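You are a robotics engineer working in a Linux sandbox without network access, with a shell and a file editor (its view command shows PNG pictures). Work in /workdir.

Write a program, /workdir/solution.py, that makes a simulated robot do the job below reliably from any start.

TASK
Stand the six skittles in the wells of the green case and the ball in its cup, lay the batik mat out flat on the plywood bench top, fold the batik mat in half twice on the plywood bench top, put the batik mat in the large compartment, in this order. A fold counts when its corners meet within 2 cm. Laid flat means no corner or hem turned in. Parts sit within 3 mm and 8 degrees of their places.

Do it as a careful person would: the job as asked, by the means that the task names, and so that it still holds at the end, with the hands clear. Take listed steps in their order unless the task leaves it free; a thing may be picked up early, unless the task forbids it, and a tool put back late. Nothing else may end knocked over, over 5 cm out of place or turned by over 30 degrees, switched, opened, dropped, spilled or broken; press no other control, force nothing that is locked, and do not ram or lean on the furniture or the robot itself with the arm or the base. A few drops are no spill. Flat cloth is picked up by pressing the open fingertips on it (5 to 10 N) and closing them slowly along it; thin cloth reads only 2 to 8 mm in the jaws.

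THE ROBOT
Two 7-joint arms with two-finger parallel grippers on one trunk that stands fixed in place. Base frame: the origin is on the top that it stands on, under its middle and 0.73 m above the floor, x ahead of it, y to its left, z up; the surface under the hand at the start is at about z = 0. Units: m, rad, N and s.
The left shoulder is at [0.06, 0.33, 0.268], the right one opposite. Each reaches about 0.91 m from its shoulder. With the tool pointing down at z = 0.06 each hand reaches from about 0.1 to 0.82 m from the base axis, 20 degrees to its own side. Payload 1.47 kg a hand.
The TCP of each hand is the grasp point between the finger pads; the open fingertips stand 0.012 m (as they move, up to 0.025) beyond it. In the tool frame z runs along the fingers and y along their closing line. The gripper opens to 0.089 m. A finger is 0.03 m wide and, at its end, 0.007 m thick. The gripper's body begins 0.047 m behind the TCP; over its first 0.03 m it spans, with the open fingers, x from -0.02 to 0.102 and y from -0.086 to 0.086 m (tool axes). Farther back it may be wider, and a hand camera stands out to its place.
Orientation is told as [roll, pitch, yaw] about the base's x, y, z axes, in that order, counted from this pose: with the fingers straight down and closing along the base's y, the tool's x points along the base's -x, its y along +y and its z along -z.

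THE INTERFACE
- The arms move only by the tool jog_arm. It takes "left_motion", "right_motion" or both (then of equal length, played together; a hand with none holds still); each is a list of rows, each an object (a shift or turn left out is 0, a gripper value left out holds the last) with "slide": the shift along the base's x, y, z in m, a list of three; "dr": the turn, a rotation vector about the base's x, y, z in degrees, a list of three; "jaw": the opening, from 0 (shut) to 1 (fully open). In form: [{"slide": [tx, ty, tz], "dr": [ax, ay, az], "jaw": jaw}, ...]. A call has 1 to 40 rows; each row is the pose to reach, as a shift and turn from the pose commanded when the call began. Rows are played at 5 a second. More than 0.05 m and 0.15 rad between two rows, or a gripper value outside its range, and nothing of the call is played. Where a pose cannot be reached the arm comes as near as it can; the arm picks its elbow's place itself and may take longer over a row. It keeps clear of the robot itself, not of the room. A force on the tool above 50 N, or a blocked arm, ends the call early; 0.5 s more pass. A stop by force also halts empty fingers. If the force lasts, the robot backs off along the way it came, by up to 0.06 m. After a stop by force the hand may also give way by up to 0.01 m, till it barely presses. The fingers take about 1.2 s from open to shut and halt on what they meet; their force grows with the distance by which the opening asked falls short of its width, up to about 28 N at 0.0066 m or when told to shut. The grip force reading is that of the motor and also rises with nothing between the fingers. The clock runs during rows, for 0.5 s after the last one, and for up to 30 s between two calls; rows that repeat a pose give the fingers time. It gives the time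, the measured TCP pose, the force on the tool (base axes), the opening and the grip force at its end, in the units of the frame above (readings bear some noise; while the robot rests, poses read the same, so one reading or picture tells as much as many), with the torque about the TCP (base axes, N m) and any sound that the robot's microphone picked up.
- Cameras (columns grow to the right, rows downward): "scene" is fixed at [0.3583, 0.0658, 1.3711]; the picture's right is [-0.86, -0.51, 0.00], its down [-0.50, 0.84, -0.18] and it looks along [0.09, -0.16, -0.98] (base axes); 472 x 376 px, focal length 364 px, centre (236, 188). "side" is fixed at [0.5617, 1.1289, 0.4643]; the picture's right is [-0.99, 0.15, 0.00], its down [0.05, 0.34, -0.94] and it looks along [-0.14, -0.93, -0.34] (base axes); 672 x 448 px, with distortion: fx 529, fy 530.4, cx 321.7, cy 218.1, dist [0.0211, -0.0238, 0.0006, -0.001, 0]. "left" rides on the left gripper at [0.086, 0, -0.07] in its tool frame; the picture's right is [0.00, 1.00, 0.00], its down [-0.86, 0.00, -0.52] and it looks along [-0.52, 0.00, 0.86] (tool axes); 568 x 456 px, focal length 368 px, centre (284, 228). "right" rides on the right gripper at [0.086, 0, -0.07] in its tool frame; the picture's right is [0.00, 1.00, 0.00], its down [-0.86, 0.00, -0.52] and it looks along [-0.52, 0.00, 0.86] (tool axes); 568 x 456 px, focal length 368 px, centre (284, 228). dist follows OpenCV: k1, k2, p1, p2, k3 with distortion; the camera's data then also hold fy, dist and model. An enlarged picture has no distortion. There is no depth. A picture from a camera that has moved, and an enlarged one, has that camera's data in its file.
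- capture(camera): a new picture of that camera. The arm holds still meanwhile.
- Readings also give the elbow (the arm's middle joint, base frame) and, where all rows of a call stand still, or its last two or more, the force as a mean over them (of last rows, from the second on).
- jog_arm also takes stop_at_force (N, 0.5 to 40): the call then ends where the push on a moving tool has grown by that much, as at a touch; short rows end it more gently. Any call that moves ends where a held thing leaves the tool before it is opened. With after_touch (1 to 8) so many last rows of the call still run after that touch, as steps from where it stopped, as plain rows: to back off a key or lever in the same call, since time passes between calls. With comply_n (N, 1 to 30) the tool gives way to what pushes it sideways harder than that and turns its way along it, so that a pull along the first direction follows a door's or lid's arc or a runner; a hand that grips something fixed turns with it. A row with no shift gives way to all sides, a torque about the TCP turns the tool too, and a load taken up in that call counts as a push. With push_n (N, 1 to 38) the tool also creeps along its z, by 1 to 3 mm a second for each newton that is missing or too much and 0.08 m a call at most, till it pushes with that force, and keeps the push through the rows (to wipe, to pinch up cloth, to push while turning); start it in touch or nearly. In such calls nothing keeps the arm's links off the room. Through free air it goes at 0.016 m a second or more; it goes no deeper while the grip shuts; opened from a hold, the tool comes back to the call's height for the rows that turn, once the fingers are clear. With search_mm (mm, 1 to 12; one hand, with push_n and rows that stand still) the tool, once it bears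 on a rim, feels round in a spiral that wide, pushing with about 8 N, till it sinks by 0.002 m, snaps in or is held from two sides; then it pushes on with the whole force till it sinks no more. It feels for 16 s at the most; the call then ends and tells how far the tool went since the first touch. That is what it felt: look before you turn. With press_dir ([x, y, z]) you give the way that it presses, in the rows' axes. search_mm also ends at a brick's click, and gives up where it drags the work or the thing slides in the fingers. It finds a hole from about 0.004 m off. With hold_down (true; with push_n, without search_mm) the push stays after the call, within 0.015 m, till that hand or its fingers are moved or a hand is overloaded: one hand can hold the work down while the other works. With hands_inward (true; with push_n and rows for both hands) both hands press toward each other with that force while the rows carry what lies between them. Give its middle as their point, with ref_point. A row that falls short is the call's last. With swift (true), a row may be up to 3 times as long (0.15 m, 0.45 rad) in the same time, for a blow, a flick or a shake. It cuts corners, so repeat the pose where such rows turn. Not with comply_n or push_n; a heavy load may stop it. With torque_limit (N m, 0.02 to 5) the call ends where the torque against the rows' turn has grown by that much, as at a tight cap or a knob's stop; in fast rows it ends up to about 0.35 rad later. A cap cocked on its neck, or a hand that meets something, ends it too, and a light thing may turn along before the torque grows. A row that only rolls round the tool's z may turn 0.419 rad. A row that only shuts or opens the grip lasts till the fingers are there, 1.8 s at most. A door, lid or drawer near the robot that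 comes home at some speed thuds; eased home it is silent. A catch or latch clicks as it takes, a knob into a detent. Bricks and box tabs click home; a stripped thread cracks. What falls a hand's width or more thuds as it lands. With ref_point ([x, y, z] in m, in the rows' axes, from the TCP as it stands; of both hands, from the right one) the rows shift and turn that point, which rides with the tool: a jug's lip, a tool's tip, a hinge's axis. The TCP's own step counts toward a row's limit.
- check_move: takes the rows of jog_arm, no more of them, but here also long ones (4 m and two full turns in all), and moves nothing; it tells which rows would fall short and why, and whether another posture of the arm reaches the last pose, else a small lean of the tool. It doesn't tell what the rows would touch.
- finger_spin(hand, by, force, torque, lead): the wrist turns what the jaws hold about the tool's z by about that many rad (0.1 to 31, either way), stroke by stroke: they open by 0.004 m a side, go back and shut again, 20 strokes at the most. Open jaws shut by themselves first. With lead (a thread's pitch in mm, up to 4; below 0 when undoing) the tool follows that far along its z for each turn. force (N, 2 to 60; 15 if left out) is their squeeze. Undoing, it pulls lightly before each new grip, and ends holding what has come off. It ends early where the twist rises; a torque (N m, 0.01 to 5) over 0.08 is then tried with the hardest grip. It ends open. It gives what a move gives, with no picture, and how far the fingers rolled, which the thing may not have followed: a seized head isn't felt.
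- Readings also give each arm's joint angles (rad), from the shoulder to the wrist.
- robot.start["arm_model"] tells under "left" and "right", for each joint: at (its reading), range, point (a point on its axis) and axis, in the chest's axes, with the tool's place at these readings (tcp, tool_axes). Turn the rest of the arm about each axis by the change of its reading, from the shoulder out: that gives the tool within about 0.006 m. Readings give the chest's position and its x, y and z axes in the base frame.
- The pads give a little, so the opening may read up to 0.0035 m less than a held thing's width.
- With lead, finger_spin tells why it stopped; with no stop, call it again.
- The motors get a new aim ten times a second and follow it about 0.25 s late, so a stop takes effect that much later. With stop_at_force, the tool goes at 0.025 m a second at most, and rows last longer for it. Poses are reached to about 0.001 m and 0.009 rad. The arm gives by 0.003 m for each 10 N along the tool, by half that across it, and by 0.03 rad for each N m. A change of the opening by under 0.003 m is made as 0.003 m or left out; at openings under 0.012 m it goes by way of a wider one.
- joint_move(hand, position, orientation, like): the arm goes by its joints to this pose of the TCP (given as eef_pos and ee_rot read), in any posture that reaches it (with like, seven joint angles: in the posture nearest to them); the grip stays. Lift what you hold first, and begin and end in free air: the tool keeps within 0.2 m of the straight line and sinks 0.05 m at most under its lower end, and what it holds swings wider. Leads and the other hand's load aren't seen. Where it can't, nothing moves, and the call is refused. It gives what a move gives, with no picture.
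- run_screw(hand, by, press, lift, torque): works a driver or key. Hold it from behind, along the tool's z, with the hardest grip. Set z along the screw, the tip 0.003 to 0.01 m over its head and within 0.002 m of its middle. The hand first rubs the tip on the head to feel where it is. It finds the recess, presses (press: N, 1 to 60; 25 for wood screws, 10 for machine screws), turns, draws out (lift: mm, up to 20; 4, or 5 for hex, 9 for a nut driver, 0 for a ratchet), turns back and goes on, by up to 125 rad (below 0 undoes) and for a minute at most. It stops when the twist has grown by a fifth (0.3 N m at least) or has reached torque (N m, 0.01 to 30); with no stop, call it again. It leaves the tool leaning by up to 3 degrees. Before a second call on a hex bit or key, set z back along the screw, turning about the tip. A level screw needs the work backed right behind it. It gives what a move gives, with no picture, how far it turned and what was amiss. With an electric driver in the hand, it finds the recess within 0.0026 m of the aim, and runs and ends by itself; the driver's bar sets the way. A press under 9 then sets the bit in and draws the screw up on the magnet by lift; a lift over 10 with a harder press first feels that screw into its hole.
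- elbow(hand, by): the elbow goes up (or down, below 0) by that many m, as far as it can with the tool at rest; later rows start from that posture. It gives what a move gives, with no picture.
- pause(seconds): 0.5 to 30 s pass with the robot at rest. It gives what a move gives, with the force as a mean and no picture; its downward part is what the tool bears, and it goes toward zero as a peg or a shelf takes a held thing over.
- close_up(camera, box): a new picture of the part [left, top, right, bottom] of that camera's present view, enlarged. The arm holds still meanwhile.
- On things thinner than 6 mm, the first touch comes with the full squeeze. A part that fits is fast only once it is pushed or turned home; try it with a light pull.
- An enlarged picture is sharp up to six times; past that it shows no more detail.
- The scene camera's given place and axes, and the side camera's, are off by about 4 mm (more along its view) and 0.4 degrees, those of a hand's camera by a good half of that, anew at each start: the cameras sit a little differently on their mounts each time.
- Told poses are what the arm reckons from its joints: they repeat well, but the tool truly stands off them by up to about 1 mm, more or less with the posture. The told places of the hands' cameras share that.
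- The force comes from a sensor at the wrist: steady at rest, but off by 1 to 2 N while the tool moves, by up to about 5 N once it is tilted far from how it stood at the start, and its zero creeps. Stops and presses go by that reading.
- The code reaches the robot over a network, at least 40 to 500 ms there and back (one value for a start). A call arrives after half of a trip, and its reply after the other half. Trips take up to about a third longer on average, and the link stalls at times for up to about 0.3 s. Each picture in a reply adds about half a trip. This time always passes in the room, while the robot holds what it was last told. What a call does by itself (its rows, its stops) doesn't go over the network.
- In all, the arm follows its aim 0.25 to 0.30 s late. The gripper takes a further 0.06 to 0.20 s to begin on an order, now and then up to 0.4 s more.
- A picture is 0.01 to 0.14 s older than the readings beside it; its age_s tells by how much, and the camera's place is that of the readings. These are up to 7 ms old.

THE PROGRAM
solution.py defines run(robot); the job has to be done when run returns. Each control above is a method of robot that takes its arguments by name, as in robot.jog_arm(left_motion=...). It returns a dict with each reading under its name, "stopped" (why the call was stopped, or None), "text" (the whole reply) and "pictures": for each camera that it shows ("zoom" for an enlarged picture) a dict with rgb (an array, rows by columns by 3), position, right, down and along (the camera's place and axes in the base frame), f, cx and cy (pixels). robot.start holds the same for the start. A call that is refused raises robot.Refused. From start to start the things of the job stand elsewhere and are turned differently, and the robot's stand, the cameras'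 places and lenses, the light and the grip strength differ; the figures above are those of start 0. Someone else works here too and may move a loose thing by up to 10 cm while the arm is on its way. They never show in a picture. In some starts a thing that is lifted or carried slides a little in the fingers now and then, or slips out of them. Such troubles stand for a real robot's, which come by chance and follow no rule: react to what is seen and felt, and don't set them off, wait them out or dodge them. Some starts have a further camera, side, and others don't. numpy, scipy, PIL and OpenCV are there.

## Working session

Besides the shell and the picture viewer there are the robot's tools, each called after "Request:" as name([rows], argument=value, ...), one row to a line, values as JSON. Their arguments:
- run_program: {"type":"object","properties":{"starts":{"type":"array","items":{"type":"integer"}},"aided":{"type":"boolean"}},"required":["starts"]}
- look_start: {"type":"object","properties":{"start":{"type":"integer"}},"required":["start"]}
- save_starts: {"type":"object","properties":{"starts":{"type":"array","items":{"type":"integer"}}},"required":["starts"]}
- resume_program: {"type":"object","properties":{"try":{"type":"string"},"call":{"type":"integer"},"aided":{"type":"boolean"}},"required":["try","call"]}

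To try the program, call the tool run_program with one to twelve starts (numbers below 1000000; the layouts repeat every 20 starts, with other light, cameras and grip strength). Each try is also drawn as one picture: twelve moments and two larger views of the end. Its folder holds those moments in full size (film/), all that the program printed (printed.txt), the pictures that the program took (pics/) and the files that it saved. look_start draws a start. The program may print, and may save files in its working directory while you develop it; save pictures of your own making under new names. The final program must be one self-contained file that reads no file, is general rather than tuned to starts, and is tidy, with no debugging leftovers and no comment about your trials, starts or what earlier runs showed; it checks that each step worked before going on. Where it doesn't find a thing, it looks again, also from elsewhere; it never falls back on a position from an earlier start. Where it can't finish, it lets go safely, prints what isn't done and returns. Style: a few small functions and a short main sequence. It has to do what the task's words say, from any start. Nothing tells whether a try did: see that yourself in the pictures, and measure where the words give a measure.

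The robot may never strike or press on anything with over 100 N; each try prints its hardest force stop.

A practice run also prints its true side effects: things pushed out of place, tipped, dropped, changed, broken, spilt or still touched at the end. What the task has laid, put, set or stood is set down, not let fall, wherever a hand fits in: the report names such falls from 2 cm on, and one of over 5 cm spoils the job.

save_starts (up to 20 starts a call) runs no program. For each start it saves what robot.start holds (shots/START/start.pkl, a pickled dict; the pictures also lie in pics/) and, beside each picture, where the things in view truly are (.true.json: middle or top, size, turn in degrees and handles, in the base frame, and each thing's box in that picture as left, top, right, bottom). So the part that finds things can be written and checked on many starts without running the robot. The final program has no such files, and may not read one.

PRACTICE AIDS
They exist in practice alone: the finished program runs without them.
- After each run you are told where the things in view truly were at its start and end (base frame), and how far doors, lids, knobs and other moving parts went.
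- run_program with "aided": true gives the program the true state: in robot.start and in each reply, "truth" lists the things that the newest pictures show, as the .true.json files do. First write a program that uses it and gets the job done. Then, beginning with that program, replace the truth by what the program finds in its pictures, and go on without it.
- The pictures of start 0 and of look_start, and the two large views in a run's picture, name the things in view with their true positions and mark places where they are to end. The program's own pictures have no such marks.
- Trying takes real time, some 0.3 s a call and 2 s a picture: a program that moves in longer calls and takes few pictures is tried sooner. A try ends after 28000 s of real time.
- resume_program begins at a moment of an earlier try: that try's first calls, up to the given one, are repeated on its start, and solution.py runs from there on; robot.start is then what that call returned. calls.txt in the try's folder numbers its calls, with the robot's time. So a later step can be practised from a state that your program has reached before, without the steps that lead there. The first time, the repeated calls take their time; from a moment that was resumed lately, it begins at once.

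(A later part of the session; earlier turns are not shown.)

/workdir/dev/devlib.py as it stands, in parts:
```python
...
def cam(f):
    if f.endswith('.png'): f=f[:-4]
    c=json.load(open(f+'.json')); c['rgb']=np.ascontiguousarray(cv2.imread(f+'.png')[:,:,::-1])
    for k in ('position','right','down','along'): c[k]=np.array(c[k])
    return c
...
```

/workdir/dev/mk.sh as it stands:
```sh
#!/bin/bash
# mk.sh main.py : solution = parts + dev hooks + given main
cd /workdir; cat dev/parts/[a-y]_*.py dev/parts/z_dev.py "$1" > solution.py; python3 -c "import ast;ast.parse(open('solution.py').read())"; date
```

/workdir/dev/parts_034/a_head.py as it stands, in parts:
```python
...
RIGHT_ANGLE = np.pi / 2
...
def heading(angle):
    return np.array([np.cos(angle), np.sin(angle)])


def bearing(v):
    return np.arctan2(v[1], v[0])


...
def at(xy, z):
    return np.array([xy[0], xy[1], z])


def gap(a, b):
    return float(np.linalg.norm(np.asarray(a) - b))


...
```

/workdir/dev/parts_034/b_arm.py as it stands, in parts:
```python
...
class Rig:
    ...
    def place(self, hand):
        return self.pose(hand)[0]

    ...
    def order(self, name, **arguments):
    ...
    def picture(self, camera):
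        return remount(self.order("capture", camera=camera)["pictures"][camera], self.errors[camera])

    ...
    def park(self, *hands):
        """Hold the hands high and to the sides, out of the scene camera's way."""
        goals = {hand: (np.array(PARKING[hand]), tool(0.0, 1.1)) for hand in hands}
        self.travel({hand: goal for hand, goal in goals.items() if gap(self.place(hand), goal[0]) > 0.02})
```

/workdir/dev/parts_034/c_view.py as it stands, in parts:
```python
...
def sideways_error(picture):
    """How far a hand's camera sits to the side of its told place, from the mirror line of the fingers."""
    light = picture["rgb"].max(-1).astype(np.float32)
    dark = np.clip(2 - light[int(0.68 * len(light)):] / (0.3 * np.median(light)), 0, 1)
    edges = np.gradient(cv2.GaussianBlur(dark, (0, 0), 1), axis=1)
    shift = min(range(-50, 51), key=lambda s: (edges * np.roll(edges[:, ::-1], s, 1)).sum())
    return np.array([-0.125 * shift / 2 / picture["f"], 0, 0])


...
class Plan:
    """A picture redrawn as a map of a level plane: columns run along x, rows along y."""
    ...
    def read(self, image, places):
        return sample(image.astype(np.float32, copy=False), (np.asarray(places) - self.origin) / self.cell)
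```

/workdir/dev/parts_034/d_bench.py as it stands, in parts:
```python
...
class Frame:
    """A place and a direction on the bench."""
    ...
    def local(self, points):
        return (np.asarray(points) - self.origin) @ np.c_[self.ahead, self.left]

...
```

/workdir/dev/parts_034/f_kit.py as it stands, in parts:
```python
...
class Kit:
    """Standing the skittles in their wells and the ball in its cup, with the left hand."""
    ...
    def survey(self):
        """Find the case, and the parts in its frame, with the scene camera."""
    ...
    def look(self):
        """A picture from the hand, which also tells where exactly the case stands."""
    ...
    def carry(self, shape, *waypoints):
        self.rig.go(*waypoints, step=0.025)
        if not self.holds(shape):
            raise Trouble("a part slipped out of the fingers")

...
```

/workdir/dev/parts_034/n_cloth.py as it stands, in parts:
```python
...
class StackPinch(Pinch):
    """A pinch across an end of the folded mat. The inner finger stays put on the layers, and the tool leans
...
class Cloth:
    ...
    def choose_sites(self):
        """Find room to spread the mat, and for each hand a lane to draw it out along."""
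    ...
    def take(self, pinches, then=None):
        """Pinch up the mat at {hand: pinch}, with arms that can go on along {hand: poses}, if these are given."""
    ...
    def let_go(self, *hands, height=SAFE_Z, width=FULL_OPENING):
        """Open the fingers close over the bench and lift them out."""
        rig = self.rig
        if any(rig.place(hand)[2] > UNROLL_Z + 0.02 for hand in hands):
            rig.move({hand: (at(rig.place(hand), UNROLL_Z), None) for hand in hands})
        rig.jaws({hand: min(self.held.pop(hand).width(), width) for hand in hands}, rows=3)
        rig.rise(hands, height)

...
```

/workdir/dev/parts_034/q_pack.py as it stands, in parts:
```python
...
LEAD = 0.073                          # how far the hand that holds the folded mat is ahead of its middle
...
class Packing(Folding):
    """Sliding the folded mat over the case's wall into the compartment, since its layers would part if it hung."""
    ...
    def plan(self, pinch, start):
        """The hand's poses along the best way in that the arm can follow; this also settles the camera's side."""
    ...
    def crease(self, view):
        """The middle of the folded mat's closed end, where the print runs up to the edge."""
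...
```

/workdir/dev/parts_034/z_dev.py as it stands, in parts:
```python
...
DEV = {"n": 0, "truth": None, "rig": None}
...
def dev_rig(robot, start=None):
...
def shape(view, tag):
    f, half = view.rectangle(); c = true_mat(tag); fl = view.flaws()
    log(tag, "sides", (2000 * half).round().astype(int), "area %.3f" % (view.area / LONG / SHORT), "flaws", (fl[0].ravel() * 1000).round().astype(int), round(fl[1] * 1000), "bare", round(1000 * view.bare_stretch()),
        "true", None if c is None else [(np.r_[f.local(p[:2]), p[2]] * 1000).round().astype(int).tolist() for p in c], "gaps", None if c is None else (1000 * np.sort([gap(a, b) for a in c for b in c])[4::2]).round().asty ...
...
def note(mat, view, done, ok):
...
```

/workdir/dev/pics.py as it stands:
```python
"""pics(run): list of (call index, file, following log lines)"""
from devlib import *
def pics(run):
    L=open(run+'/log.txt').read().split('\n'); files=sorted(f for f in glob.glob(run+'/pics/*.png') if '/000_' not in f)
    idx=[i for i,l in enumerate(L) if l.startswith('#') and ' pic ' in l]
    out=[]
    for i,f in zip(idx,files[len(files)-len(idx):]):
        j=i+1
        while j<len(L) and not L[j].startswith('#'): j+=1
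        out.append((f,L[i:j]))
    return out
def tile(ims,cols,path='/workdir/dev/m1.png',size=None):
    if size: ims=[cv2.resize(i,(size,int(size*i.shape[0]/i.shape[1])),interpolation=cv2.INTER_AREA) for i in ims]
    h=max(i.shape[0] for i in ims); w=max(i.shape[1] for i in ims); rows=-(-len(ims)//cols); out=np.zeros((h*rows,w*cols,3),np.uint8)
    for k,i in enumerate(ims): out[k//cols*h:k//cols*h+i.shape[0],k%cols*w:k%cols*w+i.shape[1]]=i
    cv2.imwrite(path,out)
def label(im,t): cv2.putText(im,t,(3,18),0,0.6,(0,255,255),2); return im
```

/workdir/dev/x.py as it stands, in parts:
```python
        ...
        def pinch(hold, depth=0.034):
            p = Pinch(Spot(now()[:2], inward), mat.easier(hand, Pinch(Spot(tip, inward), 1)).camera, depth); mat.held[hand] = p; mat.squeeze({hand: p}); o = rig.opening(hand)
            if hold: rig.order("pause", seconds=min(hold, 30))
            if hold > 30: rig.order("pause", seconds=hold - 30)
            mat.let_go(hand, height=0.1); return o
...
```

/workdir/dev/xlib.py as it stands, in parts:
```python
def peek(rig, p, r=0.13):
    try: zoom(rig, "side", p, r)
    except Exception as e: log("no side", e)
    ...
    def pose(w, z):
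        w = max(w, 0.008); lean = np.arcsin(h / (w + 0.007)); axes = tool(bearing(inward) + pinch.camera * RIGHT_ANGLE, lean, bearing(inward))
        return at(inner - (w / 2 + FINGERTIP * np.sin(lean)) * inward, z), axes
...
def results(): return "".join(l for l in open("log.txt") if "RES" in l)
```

View /workdir/dev/m1.png

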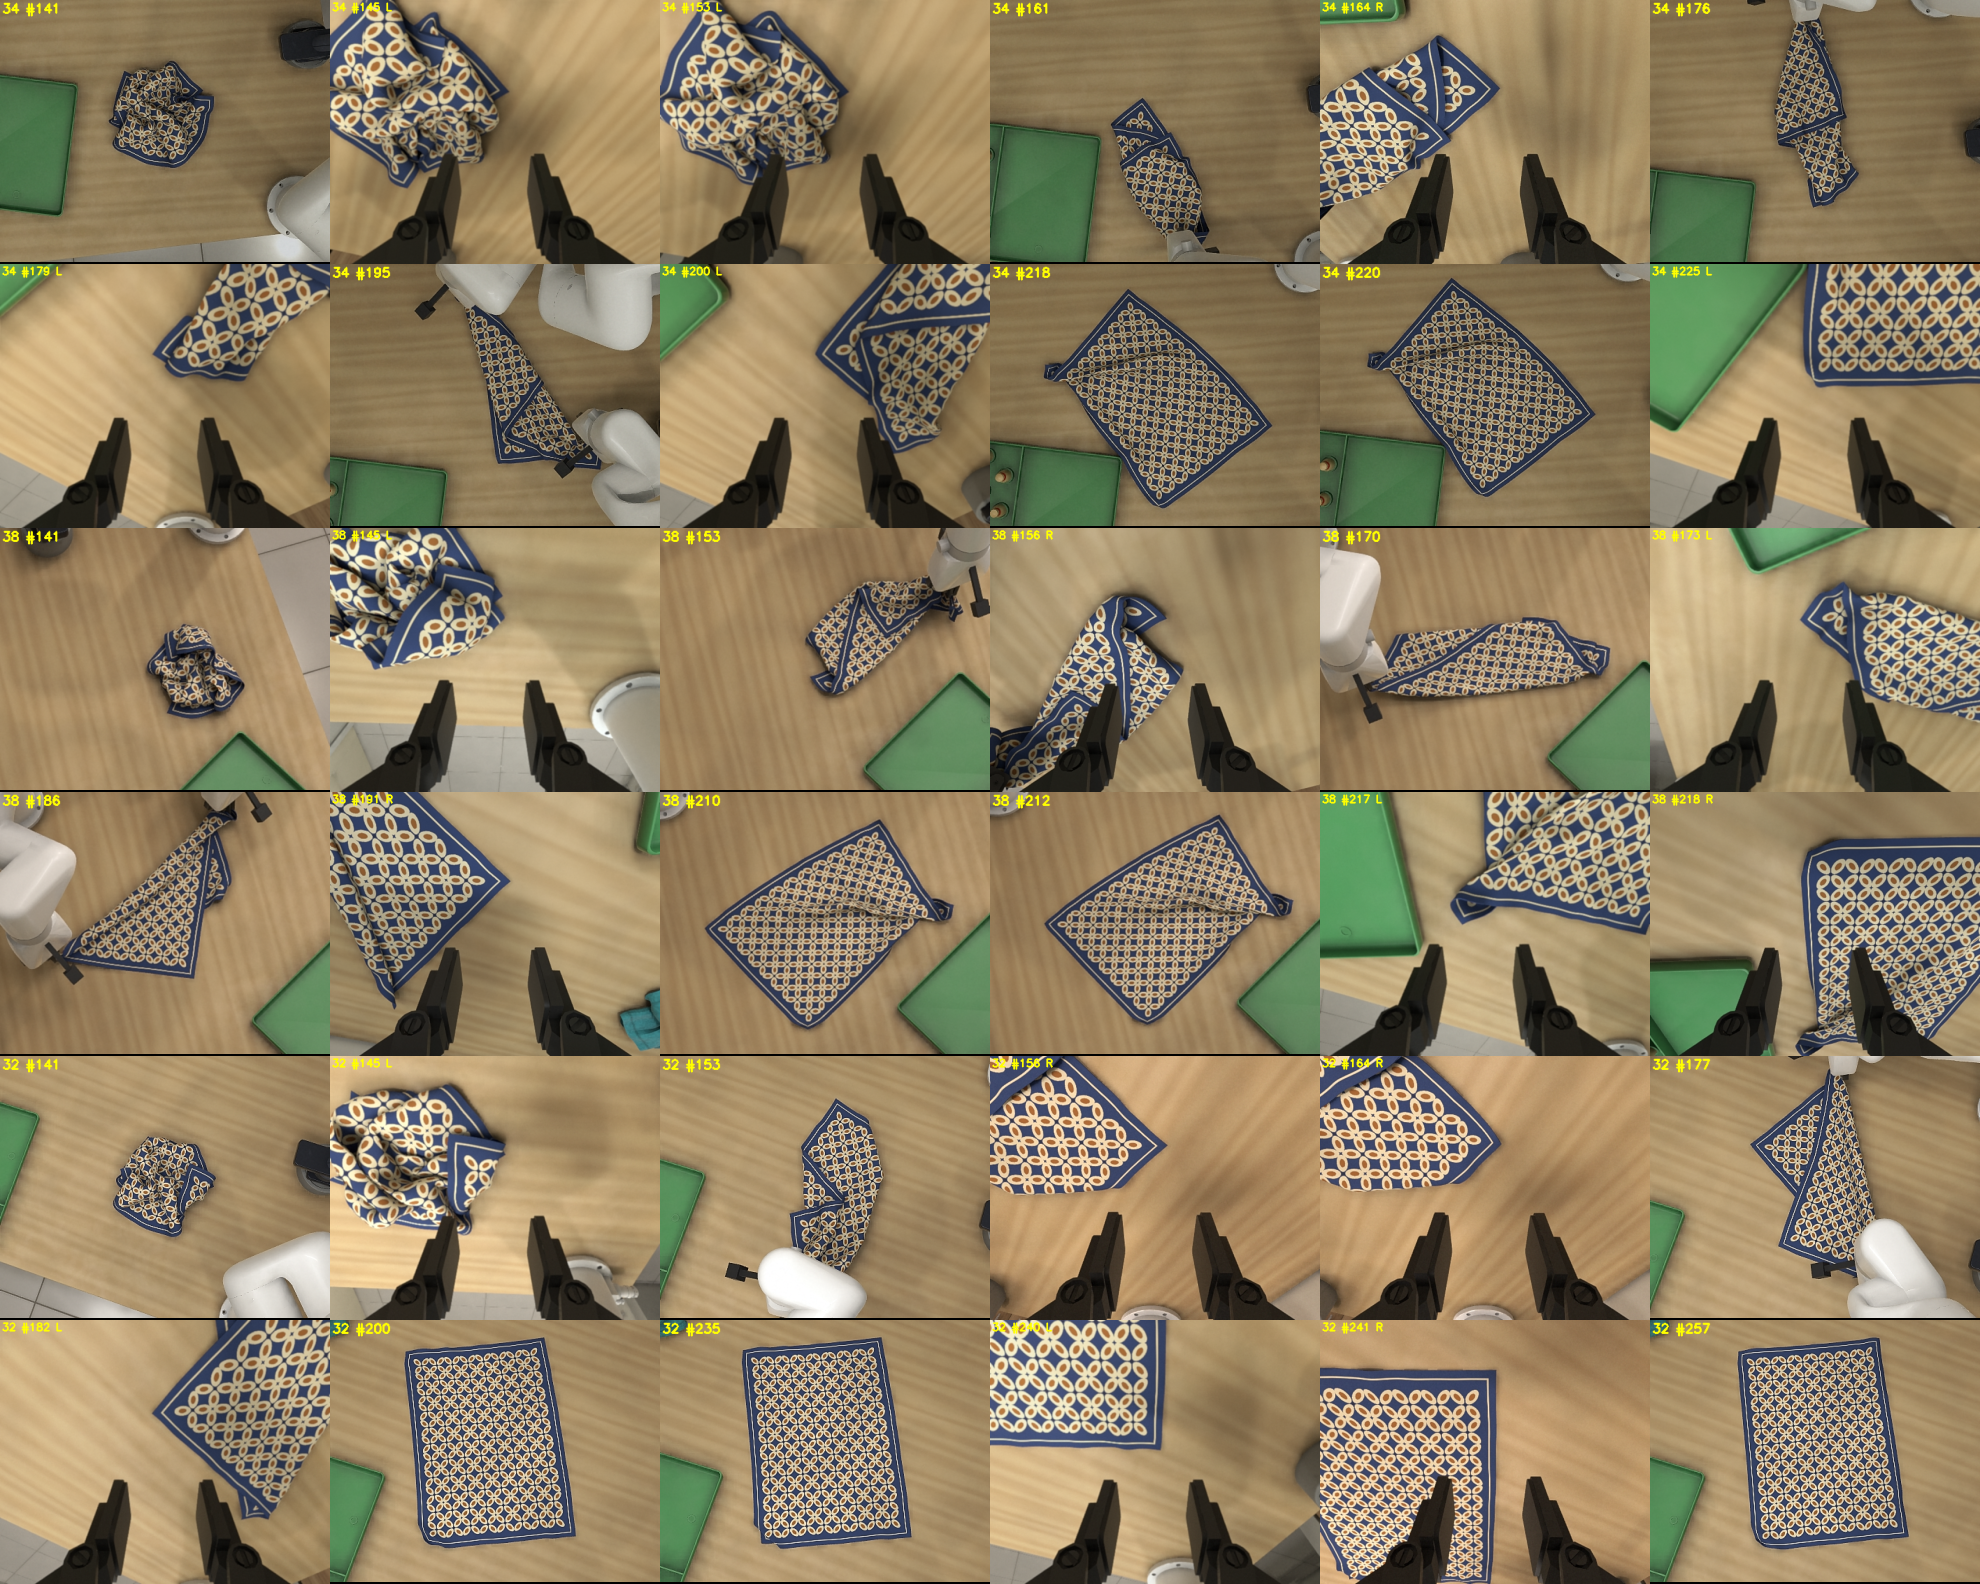

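```bash
cd /workdir/dev; cat > t8.py <<'E'
from pics import *
ims=[]
def crop(f,p,r=0.09,size=400):
    c=cam(f); P=Plan(c,p,r,cell=2*r/size); return cv2.remap(c['rgb'],P.pixels,None,cv2.INTER_CUBIC)[::-1,:,::-1].copy()
import re
for n in (34,38,32):
    run=f'/workdir/runs/034_start{n}'
    P=pics(run); k0=[k for k,(f,l) in enumerate(P) if any('MAT laid' in x or 'spread' in x for x in l)][0]
    for f,l in P[k0:]:
        t=' '.join(l)
        if 'take' in t or ' step0' in t:
            ims.append(label(cv2.imread(f),f"{n} {l[0].split()[0]} {'L' if 'take left' in t else 'R' if 'take right' in t else ''}"))
    print(n,len(ims))
    if n!=32: continue
tile(ims[:40],8,size=250)
E
python3 t8.py
```

```text
34 24
38 42
32 64
```

View /workdir/dev/m1.png

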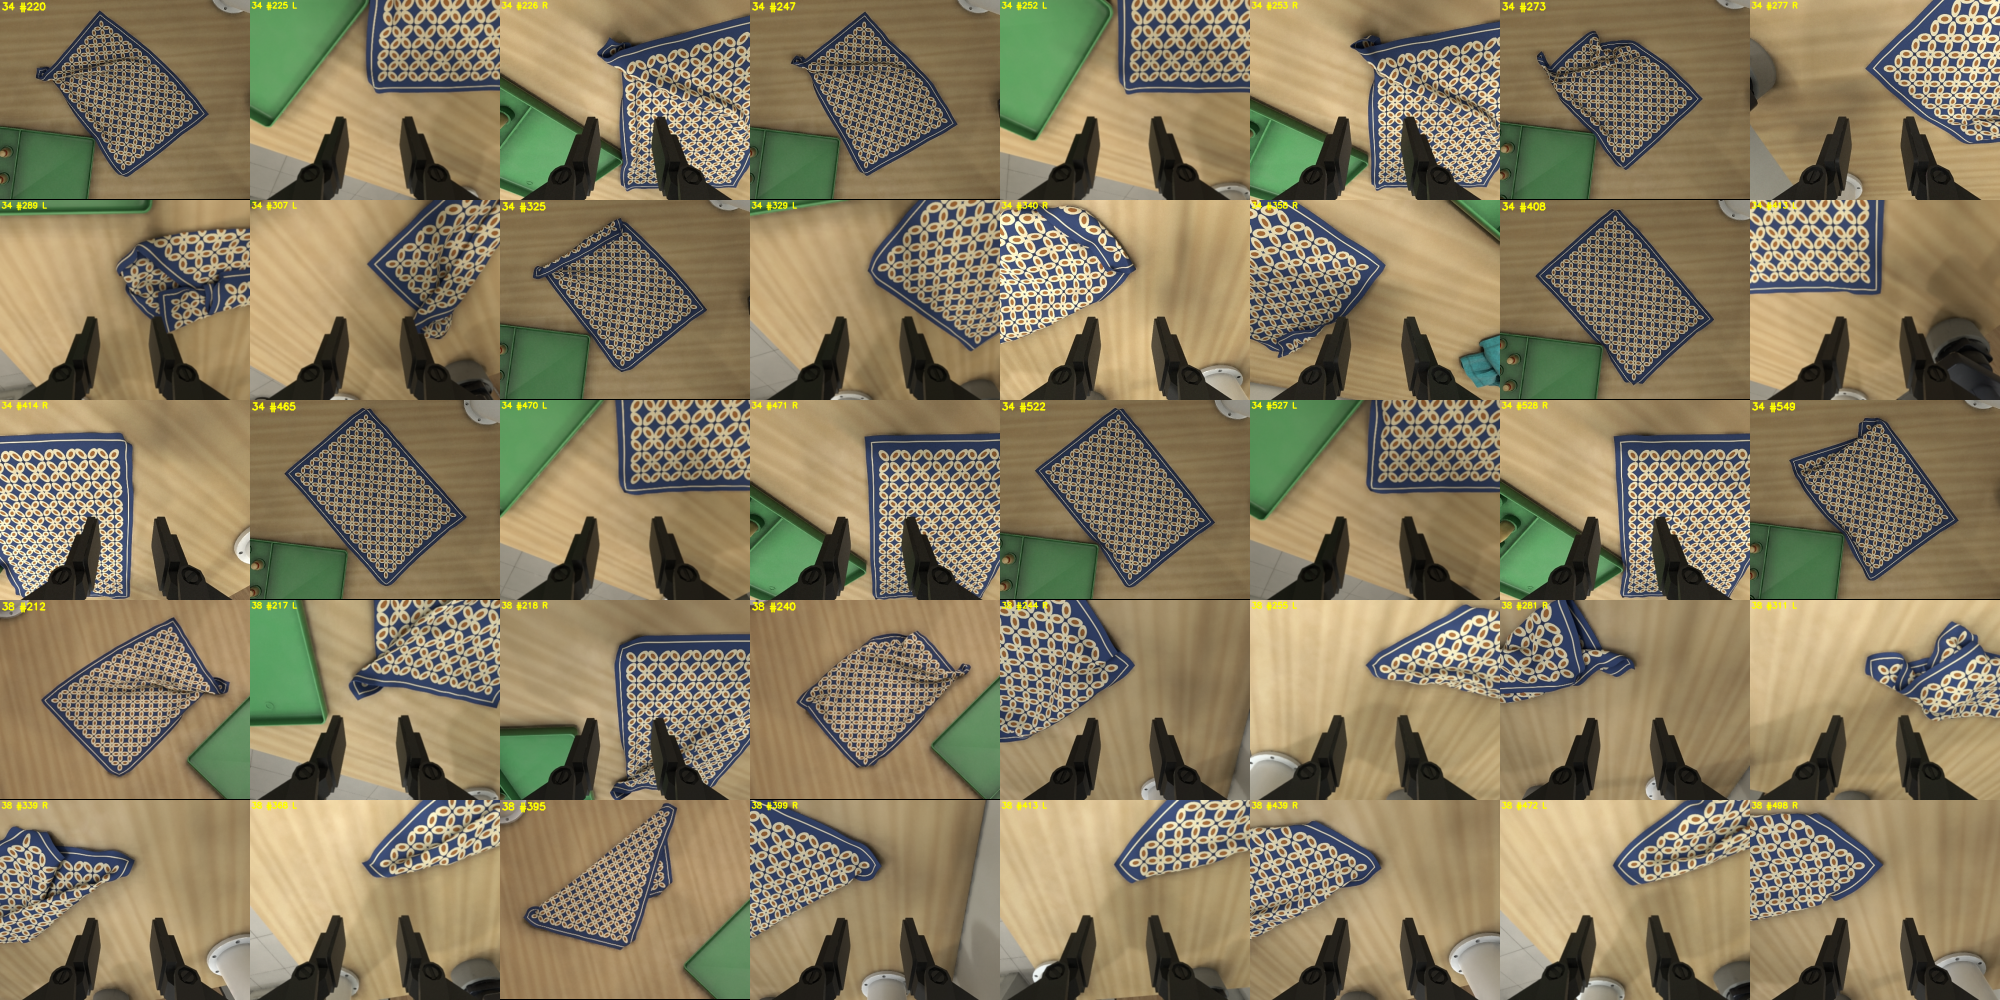

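```bash
cd /workdir; grep -E "   step0|site" runs/034_start34/log.txt | awk '!/site/ || NR<3' | cut -c1-200; echo; grep -E "take|span|tail|   step0|Looking" runs/034_start38/log.txt | tail -n +13 | cut -c1-110 | head -60; grep -E "   step0" runs/034_start32/log.txt | cut -c1-200; for n in 33 35 36 37 39 40 41 43 45; do grep -E "   step0" runs/034_start$n/log.txt | cut -c1-150; done
```

```text
   site [ 0.4 -0.1] 35.0 margin 0.002977697178721428
   site [0.37 0.02] 5.0 margin 0.047653245242004316
   step0 sides [287 374] area 0.872 flaws [52  2  2 10] 42 bare 91 true [[-148, 185, 3], [-81, -223, 1], [151, -191, 35], [134, 176, 1]] gaps [236 282 369 413 453 481]
   step0 sides [289 367] area 0.844 flaws [57  0  7 11] 48 bare 67 true [[-149, 183, 3], [-82, -211, 1], [141, -187, 44], [134, 174, 1]] gaps [228 283 363 399 441 471]
   step0 sides [284 346] area 0.748 flaws [91  2 24  5] 68 bare 112 true [[-147, 170, 3], [-24, -166, 1], [94, -219, 16], [134, 160, 1]] gaps [130 281 358 362 381 457]
   step0 sides [289 349] area 0.834 flaws [31  0 10 12] 26 bare 242 true [[173, -181, 9], [137, 165, 8], [-147, 175, 1], [-85, -135, 13]] gaps [262 285 317 348 373 480]
   step0 sides [287 407] area 0.984 flaws [13  4  4 10] 12 bare 39 true [[152, -200, 1], [138, 197, 2], [-142, 206, 1], [-129, -192, 1]] gaps [280 281 397 398 472 501]
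   step0 sides [290 408] area 1.000 flaws [13  0  1  8] 10 bare 9 true [[149, -204, 1], [136, 201, 10], [-148, 206, 3], [-131, -189, 1]] gaps [281 284 396 406 473 507]
   step0 sides [290 409] area 1.000 flaws [14  2  1  7] 10 bare 16 true [[150, -205, 2], [141, 197, 10], [-146, 207, 2], [-130, -192, 1]] gaps [281 287 399 402 474 507]
   step0 sides [288 365] area 0.878 flaws [20  1  3  7] 30 bare 20 true [[135, -215, 4], [143, 171, 11], [-145, 186, 3], [-93, -179, 1]] gaps [231 289 368 386 423 489]

   step0 sides [262 366] area 0.747 flaws [ 4 61 21 27] 43 bare 220 true [[-124, -189, 1], [-28, 158, 1], [89,
   take right [ 0.408 -0.304] -> [ 0.411 -0.306] 82 0.95 True
   tail [0.35  0.172] 0.123346366 True 0.46455545745190513
   take left [0.35  0.172] -> [0.353 0.171] -79 0.58 True
   span 0.47840662620829155
   span 0.4800840238958176
   tail [ 0.376 -0.212] 0.13411137 True 0.45058001749974264
   take right [ 0.376 -0.212] -> [ 0.382 -0.212] 100 0.29 True
   span 0.4759944327405521
   span 0.47571019539211057
   tail [0.37  0.113] 0.1779207 True 0.403280058857989
   take left [0.37  0.113] -> [0.372 0.11 ] -61 0.48 True
   span 0.44916333332096464
   span 0.45060301818785015
   tail [ 0.333 -0.196] 0.33718666 True 0.43514751744826285
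   take right [ 0.333 -0.196] -> [ 0.341 -0.199] 83 0.92 True
   span 0.46648928176325766
   span 0.4680769381202198
   tail [0.319 0.164] 0.8395157 True 0.46171994827215157
   take left [0.319 0.164] -> [0.319 0.164] -95 0.94 True
   span 0.4792638626059762
   span 0.47909930077177115
Looking again, since no edge of the mat could be found.
   step0 sides [218 488] area 0.592 flaws [  2   3 106 142] 102 bare 211 true [[-107, -249, 25], [49, 76, 8], 
   take right [ 0.379 -0.359] -> [ 0.382 -0.356] 83 1.0 True
   tail [0.317 0.153] 1.0 True 0.4521489693119219
   take left [0.317 0.153] -> [0.321 0.152] -97 1.0 True
   span 0.4792460537135387
   span 0.4778908034268916
   tail [ 0.33  -0.221] 1.0 True 0.46118727691466316
   take right [ 0.33  -0.221] -> [ 0.331 -0.219] 58 1.0 True
   span 0.4779229226559446
   span 0.4785252762394062
   tail [0.356 0.159] 1.0 True 0.4509994926823433
   take left [0.356 0.159] -> [0.36  0.158] -112 1.0 True
   span 0.4777579408026621
   span 0.47983075141137005
   tail [ 0.352 -0.223] 1.0 True 0.4617506752138217
   take right [ 0.352 -0.223] -> [ 0.355 -0.224] 76 1.0 True
   span 0.4796070162122318
   span 0.4788520543967625
   tail [0.338 0.151] 1.0 True 0.4462570239407392
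   take left [0.338 0.151] -> [0.342 0.151] -118 1.0 True
   span 0.47811005009307217
   span 0.4783215654766153
Looking again, since no edge of the mat could be found.
   step0 sides [223 476] area 0.588 flaws [  6   2 111 140] 100 bare 381 true [[-93, -241, 27], [47, 80, 1], [
   step0 sides [291 413] area 1.010 flaws [ 5  2  1 20] 15 bare 54 true [[144, -208, 2], [137, 192, 7], [-144, 213, 4], [-144, -203, 1]] gaps [282 288 400 417 486 510]
   step0 sides [292 415] area 1.019 flaws [ 3  1  2 20] 15 bare 55 true [[144, -205, 3], [136, 194, 7], [-146, 213, 1], [-148, -204, 1]] gaps [283 291 399 417 488 509]
   step0 sides [292 414] area 1.018 flaws [ 2  1  2 20] 14 bare 54 true [[144, -206, 2], [136, 194, 7], [-146, 213, 2], [-148, -204, 1]] gaps [282 292 400 417 489 509]
   step0 sides [293 415] area 1.020 flaws [ 2  0  1 19] 14 bare 54 true [[145, -206, 3], [135, 195, 7], [-147, 213, 1], [-149, -203, 1]] gaps [283 293 402 416 489 510]
   step0 sides [293 415] area 1.020 flaws [ 2  1  2 19] 13 bare 55 true [[144, -207, 2], [134, 196, 7], [-147, 214, 1], [-149, -203, 1]] gaps [282 292 403 417 490 511]
   step0 sides [293 415] area 1.021 flaws [ 2  0  2 19] 13 bare 54 true [[144, -206, 3], [134, 197, 7], [-147, 214, 1], [-148, -203, 1]] gaps [282 292 403 417 490 511]
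   step0 sides [293 415] area 1.022 flaws [ 2  0  2 19] 14 bare 54 true [[144, -206, 3], [135, 196, 7], [-147, 214, 1], [-149, -204, 1]] gaps [283 294 403 417 491 511]
   step0 sides [292 415] area 1.020 flaws [ 3  0  2 20] 14 bare 53 true [[144, -207, 2], [134, 196, 7], [-147, 213, 1], [-149, -204, 1]] gaps [282 293 403 417 490 511]
   step0 sides [266 402] area 0.878 flaws [22  1 15  6] 26 bare 47 true [[155, 188, 4], [75, -194, 13], [-110, -184, 1], [-135, 203, 6]] gaps [185 291
   step0 sides [291 410] area 1.004 flaws [2 9 3 5] 8 bare 30 true [[145, 203, 4], [142, -206, 6], [-148, -204, 1], [-146, 198, 9]] gaps [291 291 402 
   step0 sides [291 361] area 0.885 flaws [46  1  9  2] 36 bare 238 true [[160, -212, 1], [147, 181, 4], [-146, 184, 6], [-33, -158, 1]] gaps [201 292
   step0 sides [288 412] area 1.000 flaws [ 4  3  9 10] 8 bare 30 true [[146, -195, 1], [141, 200, 2], [-141, 209, 3], [-142, -201, 5]] gaps [282 288 
   step0 sides [285 406] area 0.943 flaws [15  0 22 10] 28 bare 36 true [[146, 192, 1], [93, -189, 22], [-127, -211, 1], [-145, 203, 2]] gaps [223 292
   step0 sides [292 412] area 1.016 flaws [1 0 9 8] 7 bare 0 true [[147, 199, 1], [138, -201, 10], [-146, -210, 1], [-147, 209, 1]] gaps [285 294 400 
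   step0 sides [290 410] area 1.005 flaws [ 1 10  8  2] 8 bare 0 true [[147, 207, 1], [146, -199, 1], [-145, -210, 1], [-136, 200, 15]] gaps [283 291 
   step0 sides [289 411] area 1.006 flaws [4 3 0 6] 7 bare 0 true [[149, 202, 1], [149, -205, 1], [-142, -203, 1], [-143, 205, 10]] gaps [290 292 408 
   step0 sides [287 410] area 0.997 flaws [0 3 7 4] 6 bare 4 true [[146, 204, 1], [139, -196, 1], [-145, -207, 1], [-142, 207, 1]] gaps [284 288 399 4
   step0 sides [290 408] area 1.002 flaws [1 8 8 1] 7 bare 0 true [[148, 211, 1], [150, -196, 1], [-141, -207, 1], [-138, 201, 11]] gaps [286 291 407 
   step0 sides [291 408] area 1.005 flaws [ 4  1  1 11] 8 bare 3 true [[141, -206, 1], [143, 195, 10], [-145, 216, 1], [-148, -201, 3]] gaps [288 289 
   step0 sides [292 409] area 1.009 flaws [7 0 1 9] 8 bare 7 true [[-145, 208, 3], [-138, -204, 7], [148, -212, 4], [145, 195, 5]] gaps [286 291 407 4
```

```bash
cd /workdir; for n in 36 37 40 41 33; do echo == $n; awk '/   step2/{p=1} p' runs/034_start$n/log.txt | grep -E "MAT staged|   step[23]|plan|take|jog_a" | sed -e 's/ {}//; s/\b0\.\([0-9]\)/.\1/g; s/, /,/g; s/ c\.[0-9]* s.*//; s/area.*true//' | cut -c1-150 | awk 'NR<=16'; done; grep -A3 "area" runs/034_start38/log.txt | grep -B3 -A3 "span" | head -0; awk '/span 0.478406/{p=1} p' runs/034_start38/log.txt | grep -m3 "area" | sed 's/np.float32//g' | cut -c1-260; grep -m1 site runs/034_start38/log.txt
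```

```text
== 36
   step2 sides [144 206]  [[72,84,2],[63,97,1],[61,100,15],[68,94,1]] gaps [ 5 11 14 15 16 23]
   plan -1 .4 [ .569 -.027  1.018  .04 ] [-65.356  58.327  58.327] 22 17
#300 t508.2 jog_a L [ .429 -.051  .171] r[   0    0 -155] F[-.3,.0,-.6] o40.3 c0.21 s0.0
   take left [ .435 -.064] -> [ .435 -.063] 115 .0 False
#302 t509.7 jog_a L [ .43  -.052  .057] r[   0    0 -155] F[.1,.1,-.4] o45.2 c0.21 s0.0
#303 t511.4 jog_a L [ .43  -.052  .03 ] r[  -4    0 -156] F[.1,.1,-.1] o45.2 c0.21 s0.0
#304 t512.8 jog_a L [ .43  -.053  .025] r[  -4    0 -156] F[-1.5,.6,5.9] o46.1 c0.21 s0.0
#305 t515.9 jog_a L [ .426 -.042  .027] r[ -15    0 -156] F[.7,-2.1,8.0] o10.7 c0.21 s0.0
#306 t516.9 jog_a L [ .423 -.038  .04 ] r[  -1    0 -155] F[.1,.1,-.6] o10.7 c0.21 s0.0
#307 t522.0 jog_a L [.608 .035 .041] r[  0   0 -32] F[.1,.1,-.4] o9.6 c0.24 s-.3
   MAT staged [[.429,.055,.002],[.421,.045,.001],[.43,.05,.015],[.422,.049,.001]] open .24 top .047
#309 t526.2 jog_a L [.735 .278 .05 ] r[  0   0 -31] F[.0,.1,.2] o9.6 c0.19 s-.3
#310 t528.3 jog_a L [.734 .279 .05 ] r[  0   0 -32] F[.1,.1,-.4] o32.8 c0.19 s-.3
#311 t529.8 jog_a L [.735 .279 .191] r[  0   0 -32] F[.3,.1,.0] o32.8 c0.23 s-.3
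   step3 sides [147 204]  [[71,91,7],[64,98,7],[72,82,17],[68,100,5]] gaps [ 5  9 10 13 21 22]
== 37
   step2 sides [147 207]  [[70,91,2],[71,97,12],[67,102,14],[69,89,1]] gaps [ 3  7 12 14 16 18]
   plan -1 .6 [.474 .173 .077 .04 ] [-64.721   4.436   4.436] 13 17
#303 t617.7 jog_a L [ .432 -.041  .171] r[   0    0 -155] F[-.2,-.5,.1] o39.5 c0.21 s0.0
   take left [ .437 -.053] -> [ .438 -.053] 115 .0 False
#305 t620.0 jog_a L [ .432 -.04   .057] r[   0    0 -155] F[-.4,-.5,-.1] o44.7 c0.21 s0.0
#306 t622.0 jog_a L [ .432 -.042  .03 ] r[  -4    0 -155] F[-.3,-.9,.0] o44.7 c0.21 s0.0
#307 t623.8 jog_a L [ .433 -.043  .025] r[  -4    0 -155] F[-1.8,.2,8.1] o45.5 c0.21 s0.0
#308 t627.1 jog_a L [ .428 -.033  .027] r[ -15    0 -155] F[.0,-4.0,6.7] o11.2 c0.21 s-.0
#309 t628.5 jog_a L [ .426 -.029  .042] r[  -1    0 -155] F[-.3,-.7,.0] o10.7 c0.21 s0.0
#310 t632.0 jog_a L [.546 .179 .04 ] r[  0   0 -85] F[-.2,-1.0,-.5] o10.5 c0.26 s-.1
   MAT staged [[.357,.185,.002],[.352,.184,.013],[.361,.201,.012],[.361,.185,.001]] open .26 top .035
#312 t637.1 jog_a L [.819 .22  .05 ] r[ 15  -3 -86] F[-.1,-.5,-.2] o10.0 c0.14 s-.2
#313 t639.2 jog_a L [.819 .22  .05 ] r[ 15  -3 -86] F[.0,-.6,.0] o33.3 c0.14 s-.2
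#314 t641.0 jog_a L [.819 .221 .189] r[ 20  -4 -86] F[.0,-.8,-.8] o33.3 c0.21 s-.2
   step3 sides [158 209]  [[62,105,7],[63,102,17],[80,84,15],[61,104,5]] gaps [ 2 10 12 26 29 30]
== 40
   step2 sides [146 206]  [[69,94,3],[68,99,11],[71,104,15],[70,96,1]] gaps [ 3  7  9 11 16 16]
   plan -1 .57 [.496 .103 .402 .04 ] [-65.252  23.039  23.039] 16 17
#273 t546.3 jog_a L [ .452 -.029  .171] r[   0    0 -155] F[.1,.1,.0] o40.3 c0.21 s0.0
   take left [ .458 -.041] -> [ .457 -.037] 115 .0 False
#275 t548.9 jog_a L [ .451 -.025  .058] r[   0    0 -155] F[.3,.1,-.4] o45.1 c0.22 s0.0
#276 t550.9 jog_a L [ .452 -.026  .03 ] r[  -5    0 -155] F[.1,.5,-.2] o45.1 c0.22 s0.0
#277 t552.7 jog_a L [ .453 -.028  .025] r[  -4    0 -155] F[-.8,1.2,7.2] o46.1 c0.22 s0.0
#278 t556.1 jog_a L [ .448 -.017  .027] r[ -15    0 -155] F[.9,-2.8,5.7] o10.9 c0.22 s-.0
#279 t557.4 jog_a L [ .445 -.013  .041] r[  -1    0 -155] F[.2,-.1,-.4] o10.4 c0.22 s0.0
#280 t561.6 jog_a L [.564 .131 .04 ] r[  0   0 -67] F[-.1,.0,-.2] o10.9 c0.25 s-.2
   MAT staged [[.386,.167,.003],[.382,.165,.011],[.379,.169,.013],[.384,.168,.001]] open .24 top .04
#282 t566.8 jog_a L [.809 .258 .05 ] r[ 11  -6 -68] F[-.2,.0,-.6] o10.9 c0.15 s-.3
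#283 t569.0 jog_a L [.809 .258 .05 ] r[ 11  -6 -67] F[.4,.2,.1] o33.3 c0.15 s-.3
#284 t571.0 jog_a L [.809 .258 .191] r[ 16  -9 -68] F[.4,.2,-.5] o33.3 c0.22 s-.2
   step3 sides [150 207]  [[65,98,7],[62,95,16],[76,85,15],[66,102,5]] gaps [ 4 10 14 17 19 22]
== 41
   step2 sides [144 202]  [[72,102,2],[32,96,5],[66,98,17],[70,95,1]] gaps [ 7 17 17 36 38 40]
   plan -1 .5 [ .552 -.14   .857  .04 ] [-65.936  49.082  59.082] 21 18
#279 t456.8 jog_a L [ .404 -.092  .17 ] r[   0    0 -156] F[.2,.5,-.7] o39.6 c0.20 s0.0
   take left [ .409 -.104] -> [ .409 -.105] 114 .0 False
#281 t458.6 jog_a L [ .403 -.092  .057] r[   0    0 -156] F[.4,.6,-.7] o44.9 c0.20 s0.0
#282 t460.3 jog_a L [ .405 -.094  .031] r[  -4    0 -156] F[.2,.5,-.8] o44.9 c0.20 s0.0
#283 t461.7 jog_a L [ .405 -.095  .025] r[  -4    0 -156] F[-.9,2.0,7.3] o45.6 c0.20 s0.0
#284 t464.7 jog_a L [ .401 -.084  .027] r[ -14    0 -156] F[1.2,-3.2,7.0] o10.4 c0.20 s0.0
#285 t465.9 jog_a L [ .399 -.08   .042] r[  -1    0 -156] F[.2,.3,-.9] o10.0 c0.20 s0.0
#286 t470.8 jog_a L [ .599 -.085  .04 ] r[  0   0 -41] F[.1,.1,-1.1] o10.9 c0.19 s-.3
   MAT staged [[.415,-.028,.002],[.429,-.067,.005],[.427,-.032,.019],[.421,-.029,.001]] open .24 top .044
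#288 t475.3 jog_a L [.754 .164 .05 ] r[  1  -3 -31] F[-.2,.3,-.9] o10.9 c0.16 s-.3
#289 t477.1 jog_a L [.754 .164 .05 ] r[  1  -3 -31] F[-.1,.3,-.7] o33.2 c0.16 s-.3
#290 t479.3 jog_a L [.754 .164 .191] r[  3  -9 -31] F[-.2,.4,-.9] o33.2 c0.23 s-.3
   step3 sides [147 209]  [[69,103,6],[28,91,9],[79,83,11],[67,102,5]] gaps [ 3 23 23 40 43 51]
== 33
   step2 sides [144 204]  [[68,94,2],[70,104,6],[70,100,9],[66,97,1]] gaps [ 3  5  9  9 10 10]
   plan 1 1.38 [ .597 -.179  1.478  .04 ] [-55.038  84.693 134.693] 36 23
#293 t492.1 jog_a L [ .408 -.08   .17 ] r[ 0  1 35] F[-.4,-.5,.1] o39.9 c0.20 s0.0
   take left [ .416 -.092] -> [ .416 -.091] 125 .0 False
#295 t493.9 jog_a L [ .409 -.08   .057] r[ 0  0 35] F[.0,-.5,.2] o45.3 c0.20 s0.0
#296 t495.6 jog_a L [ .41  -.082  .03 ] r[ 5  0 35] F[.1,-.5,.3] o45.3 c0.20 s0.0
#297 t497.0 jog_a L [ .411 -.083  .025] r[ 4  0 35] F[-.8,.3,7.4] o45.6 c0.21 s0.0
#298 t500.0 jog_a L [ .404 -.073  .027] r[15  0 35] F[2.3,-3.6,6.5] o11.1 c0.21 s0.0
#299 t501.0 jog_a L [ .402 -.07   .042] r[ 1  0 35] F[.0,-.5,.3] o10.8 c0.20 s0.0
#300 t509.7 jog_a L [ .604 -.107  .04 ] r[  0   0 175] F[-.4,.2,.3] o3.9 c0.16 s-.3
   MAT staged [[.456,-.025,.002],[.448,-.024,.006],[.464,-.022,.01],[.452,-.027,.001]] open .2 top .053
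#302 t515.3 jog_a L [.525 .187 .05 ] r[   0    0 -136] F[-.2,-.4,.1] o3.6 c0.21 s-.3
#303 t517.3 jog_a L [.525 .187 .05 ] r[   0    0 -135] F[.0,-.3,.0] o32.7 c0.21 s-.3
#304 t518.7 jog_a L [.525 .187 .189] r[   0    0 -135] F[-.4,-.3,.0] o32.7 c0.22 s-.1
   step3 sides [142 204]  [[-63,-91,31],[-62,-95,38],[-65,-86,39],[-66,-93,32]] gaps [ 4  7  8  9  9 10]
   plan -1 .07 [.563 .119 2.113 .04 ] [121.06  121.06  134.685] 1 3
    area 0.0687 whole True [([0.416, -0.325], 105, (0.0), True), ([0.173, 0.051], 9, (0.0), True), ([0.364, -0.321], 55, (0.0), True), ([0.209, 0.086], -74, (0.0), False)]
    area 0.0364 whole True [([0.376, -0.212], 93, (0.13), True), ([0.42, 0.094], 174, (0.02), True), ([0.458, -0.126], 167, (0.0), True), ([0.346, 0.254], -139, (0.0), True), ([0.303, 0.242], -26, (0.0), True)]
    area 0.0605 whole True [([0.175, 0.051], 0, (0.0), True), ([0.415, -0.313], 78, (0.0), True), ([0.442, -0.303], 146, (0.0), False), ([0.209, 0.085], -73, (0.0), False)]
   site [ 0.41 -0.08] 25.0 margin 0.03248988837003708
```

```bash
cd /workdir/dev; cat > t9.py <<'E'
from pics import *
ims=[]
for n in (36,37,40,41):
    run=f'/workdir/runs/034_start{n}'
    P=pics(run)
    ks=[k for k,(f,l) in enumerate(P) if any('   step3' in x for x in l)][0]
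    ims+=[label(cv2.imread(P[ks+1][0]),f'{n}')]
for n in (38,):
    run=f'/workdir/runs/034_start{n}'
    for f,l in pics(run):
        if any('area 0.0687' in x or 'area 0.0605' in x for x in l): ims.append(label(cv2.imread(f),'38'))
tile(ims[:6],3,size=560)
E
python3 t9.py
```

```text
(no output)
```

View /workdir/dev/m1.png

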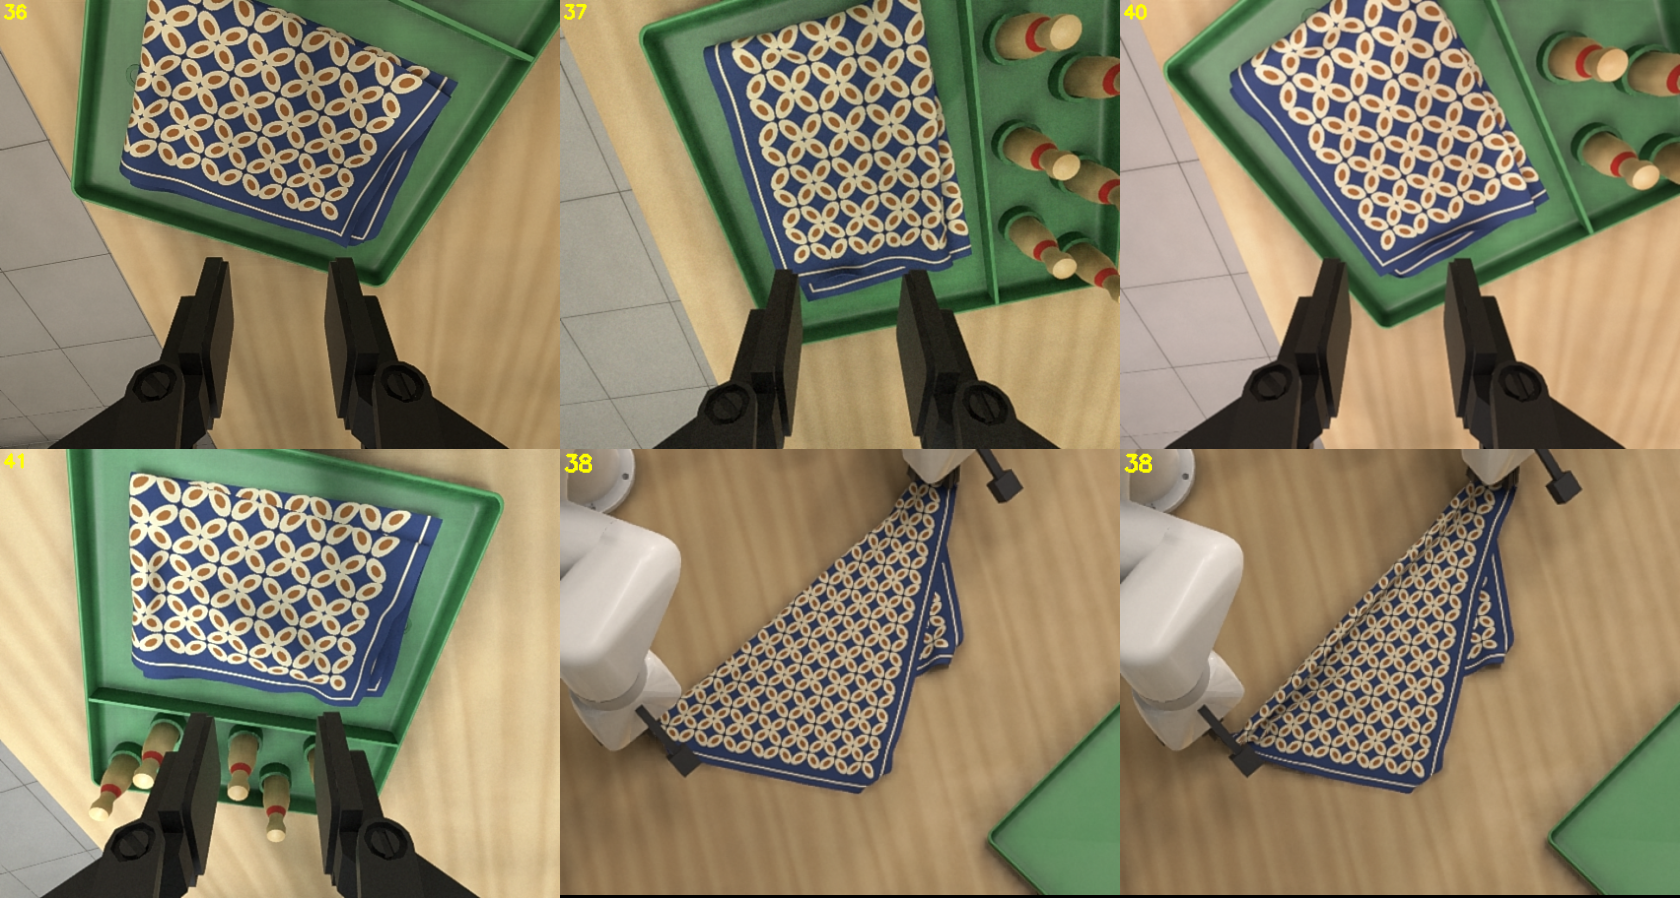

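```bash
cd /workdir/dev; cat >> xlib.py <<'E'
def variant():
    n = int(open("/workdir/dev/counter").read()); open("/workdir/dev/counter", "w").write(str(n + 1)); return n
def stack(tag, angle, order=[]):
    c = np.array([t for t in DEV["truth"] if "mat" in t["name"]][0]["own_corners"])
    if not order: order += list(np.argsort(c[:, 2]))
    f = Frame(c[order[0], :2], heading(angle))
    print("RES", tag, [(np.r_[f.local(c[i, :2]), c[i, 2]] * 1000).round().astype(int).tolist() for i in order], round(1000 * max(gap(a[:2], b[:2]) for a in c for b in c)))
E
cat > main_x17.py <<'E'
exec(open("/workdir/dev/xlib.py").read())
def work(robot):
    high, low, off = [(0.085, 0.05, 0), (0.062, 0.04, 0)][variant()]
    rig = dev_rig(robot); kit = Kit(rig); kit.survey(); mat = Packing(rig, kit); mat.choose_sites(); view = mat.look(); shape(view, "before")
    end = mat.crease(view); pinch = StackPinch(end, 1, 0.036, 4); a0 = bearing(-end.inward); stack("start", a0)
    transfer, entry = mat.plan(pinch, np.r_[end.tip + (LEAD + 0.03) * end.inward, a0, 0.04])
    entry = [(at(p, np.interp(p[2], (0.04, 0.05, 0.07, 0.085), (0.04, low, (high + low) / 2, high))), a) for p, a in entry]
    mat.take({"left": pinch}, {"left": [pinch.pose(0.02), *transfer, *entry]})
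    def snap(tag):
        peek(rig, at(rig.place("left"), 0.03) - 0.06 * at(heading(angle()), 0), 0.14); rig.picture("scene"); stack(tag + " z%.3f" % rig.place("left")[2], angle())
    def angle(): return bearing(rig.pose("left")[1][:, 0]) - pinch.camera * RIGHT_ANGLE + np.pi
    mat.carry(*({"left": pose} for pose in transfer)); snap("staged")
    for part in np.array_split(np.arange(len(entry)), 4):
        mat.carry(*({"left": entry[i]} for i in part)); snap("entry")
    a = angle(); mat.let_go("left", width=0.033); rig.park("left"); view = mat.look(); stack("end", a); DEV["closeups"] = True; note(mat, view, 3, True)
    return results()
E
echo 0 > counter; ./mk.sh dev/main_x17.py
```

```text
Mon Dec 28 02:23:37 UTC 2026
```

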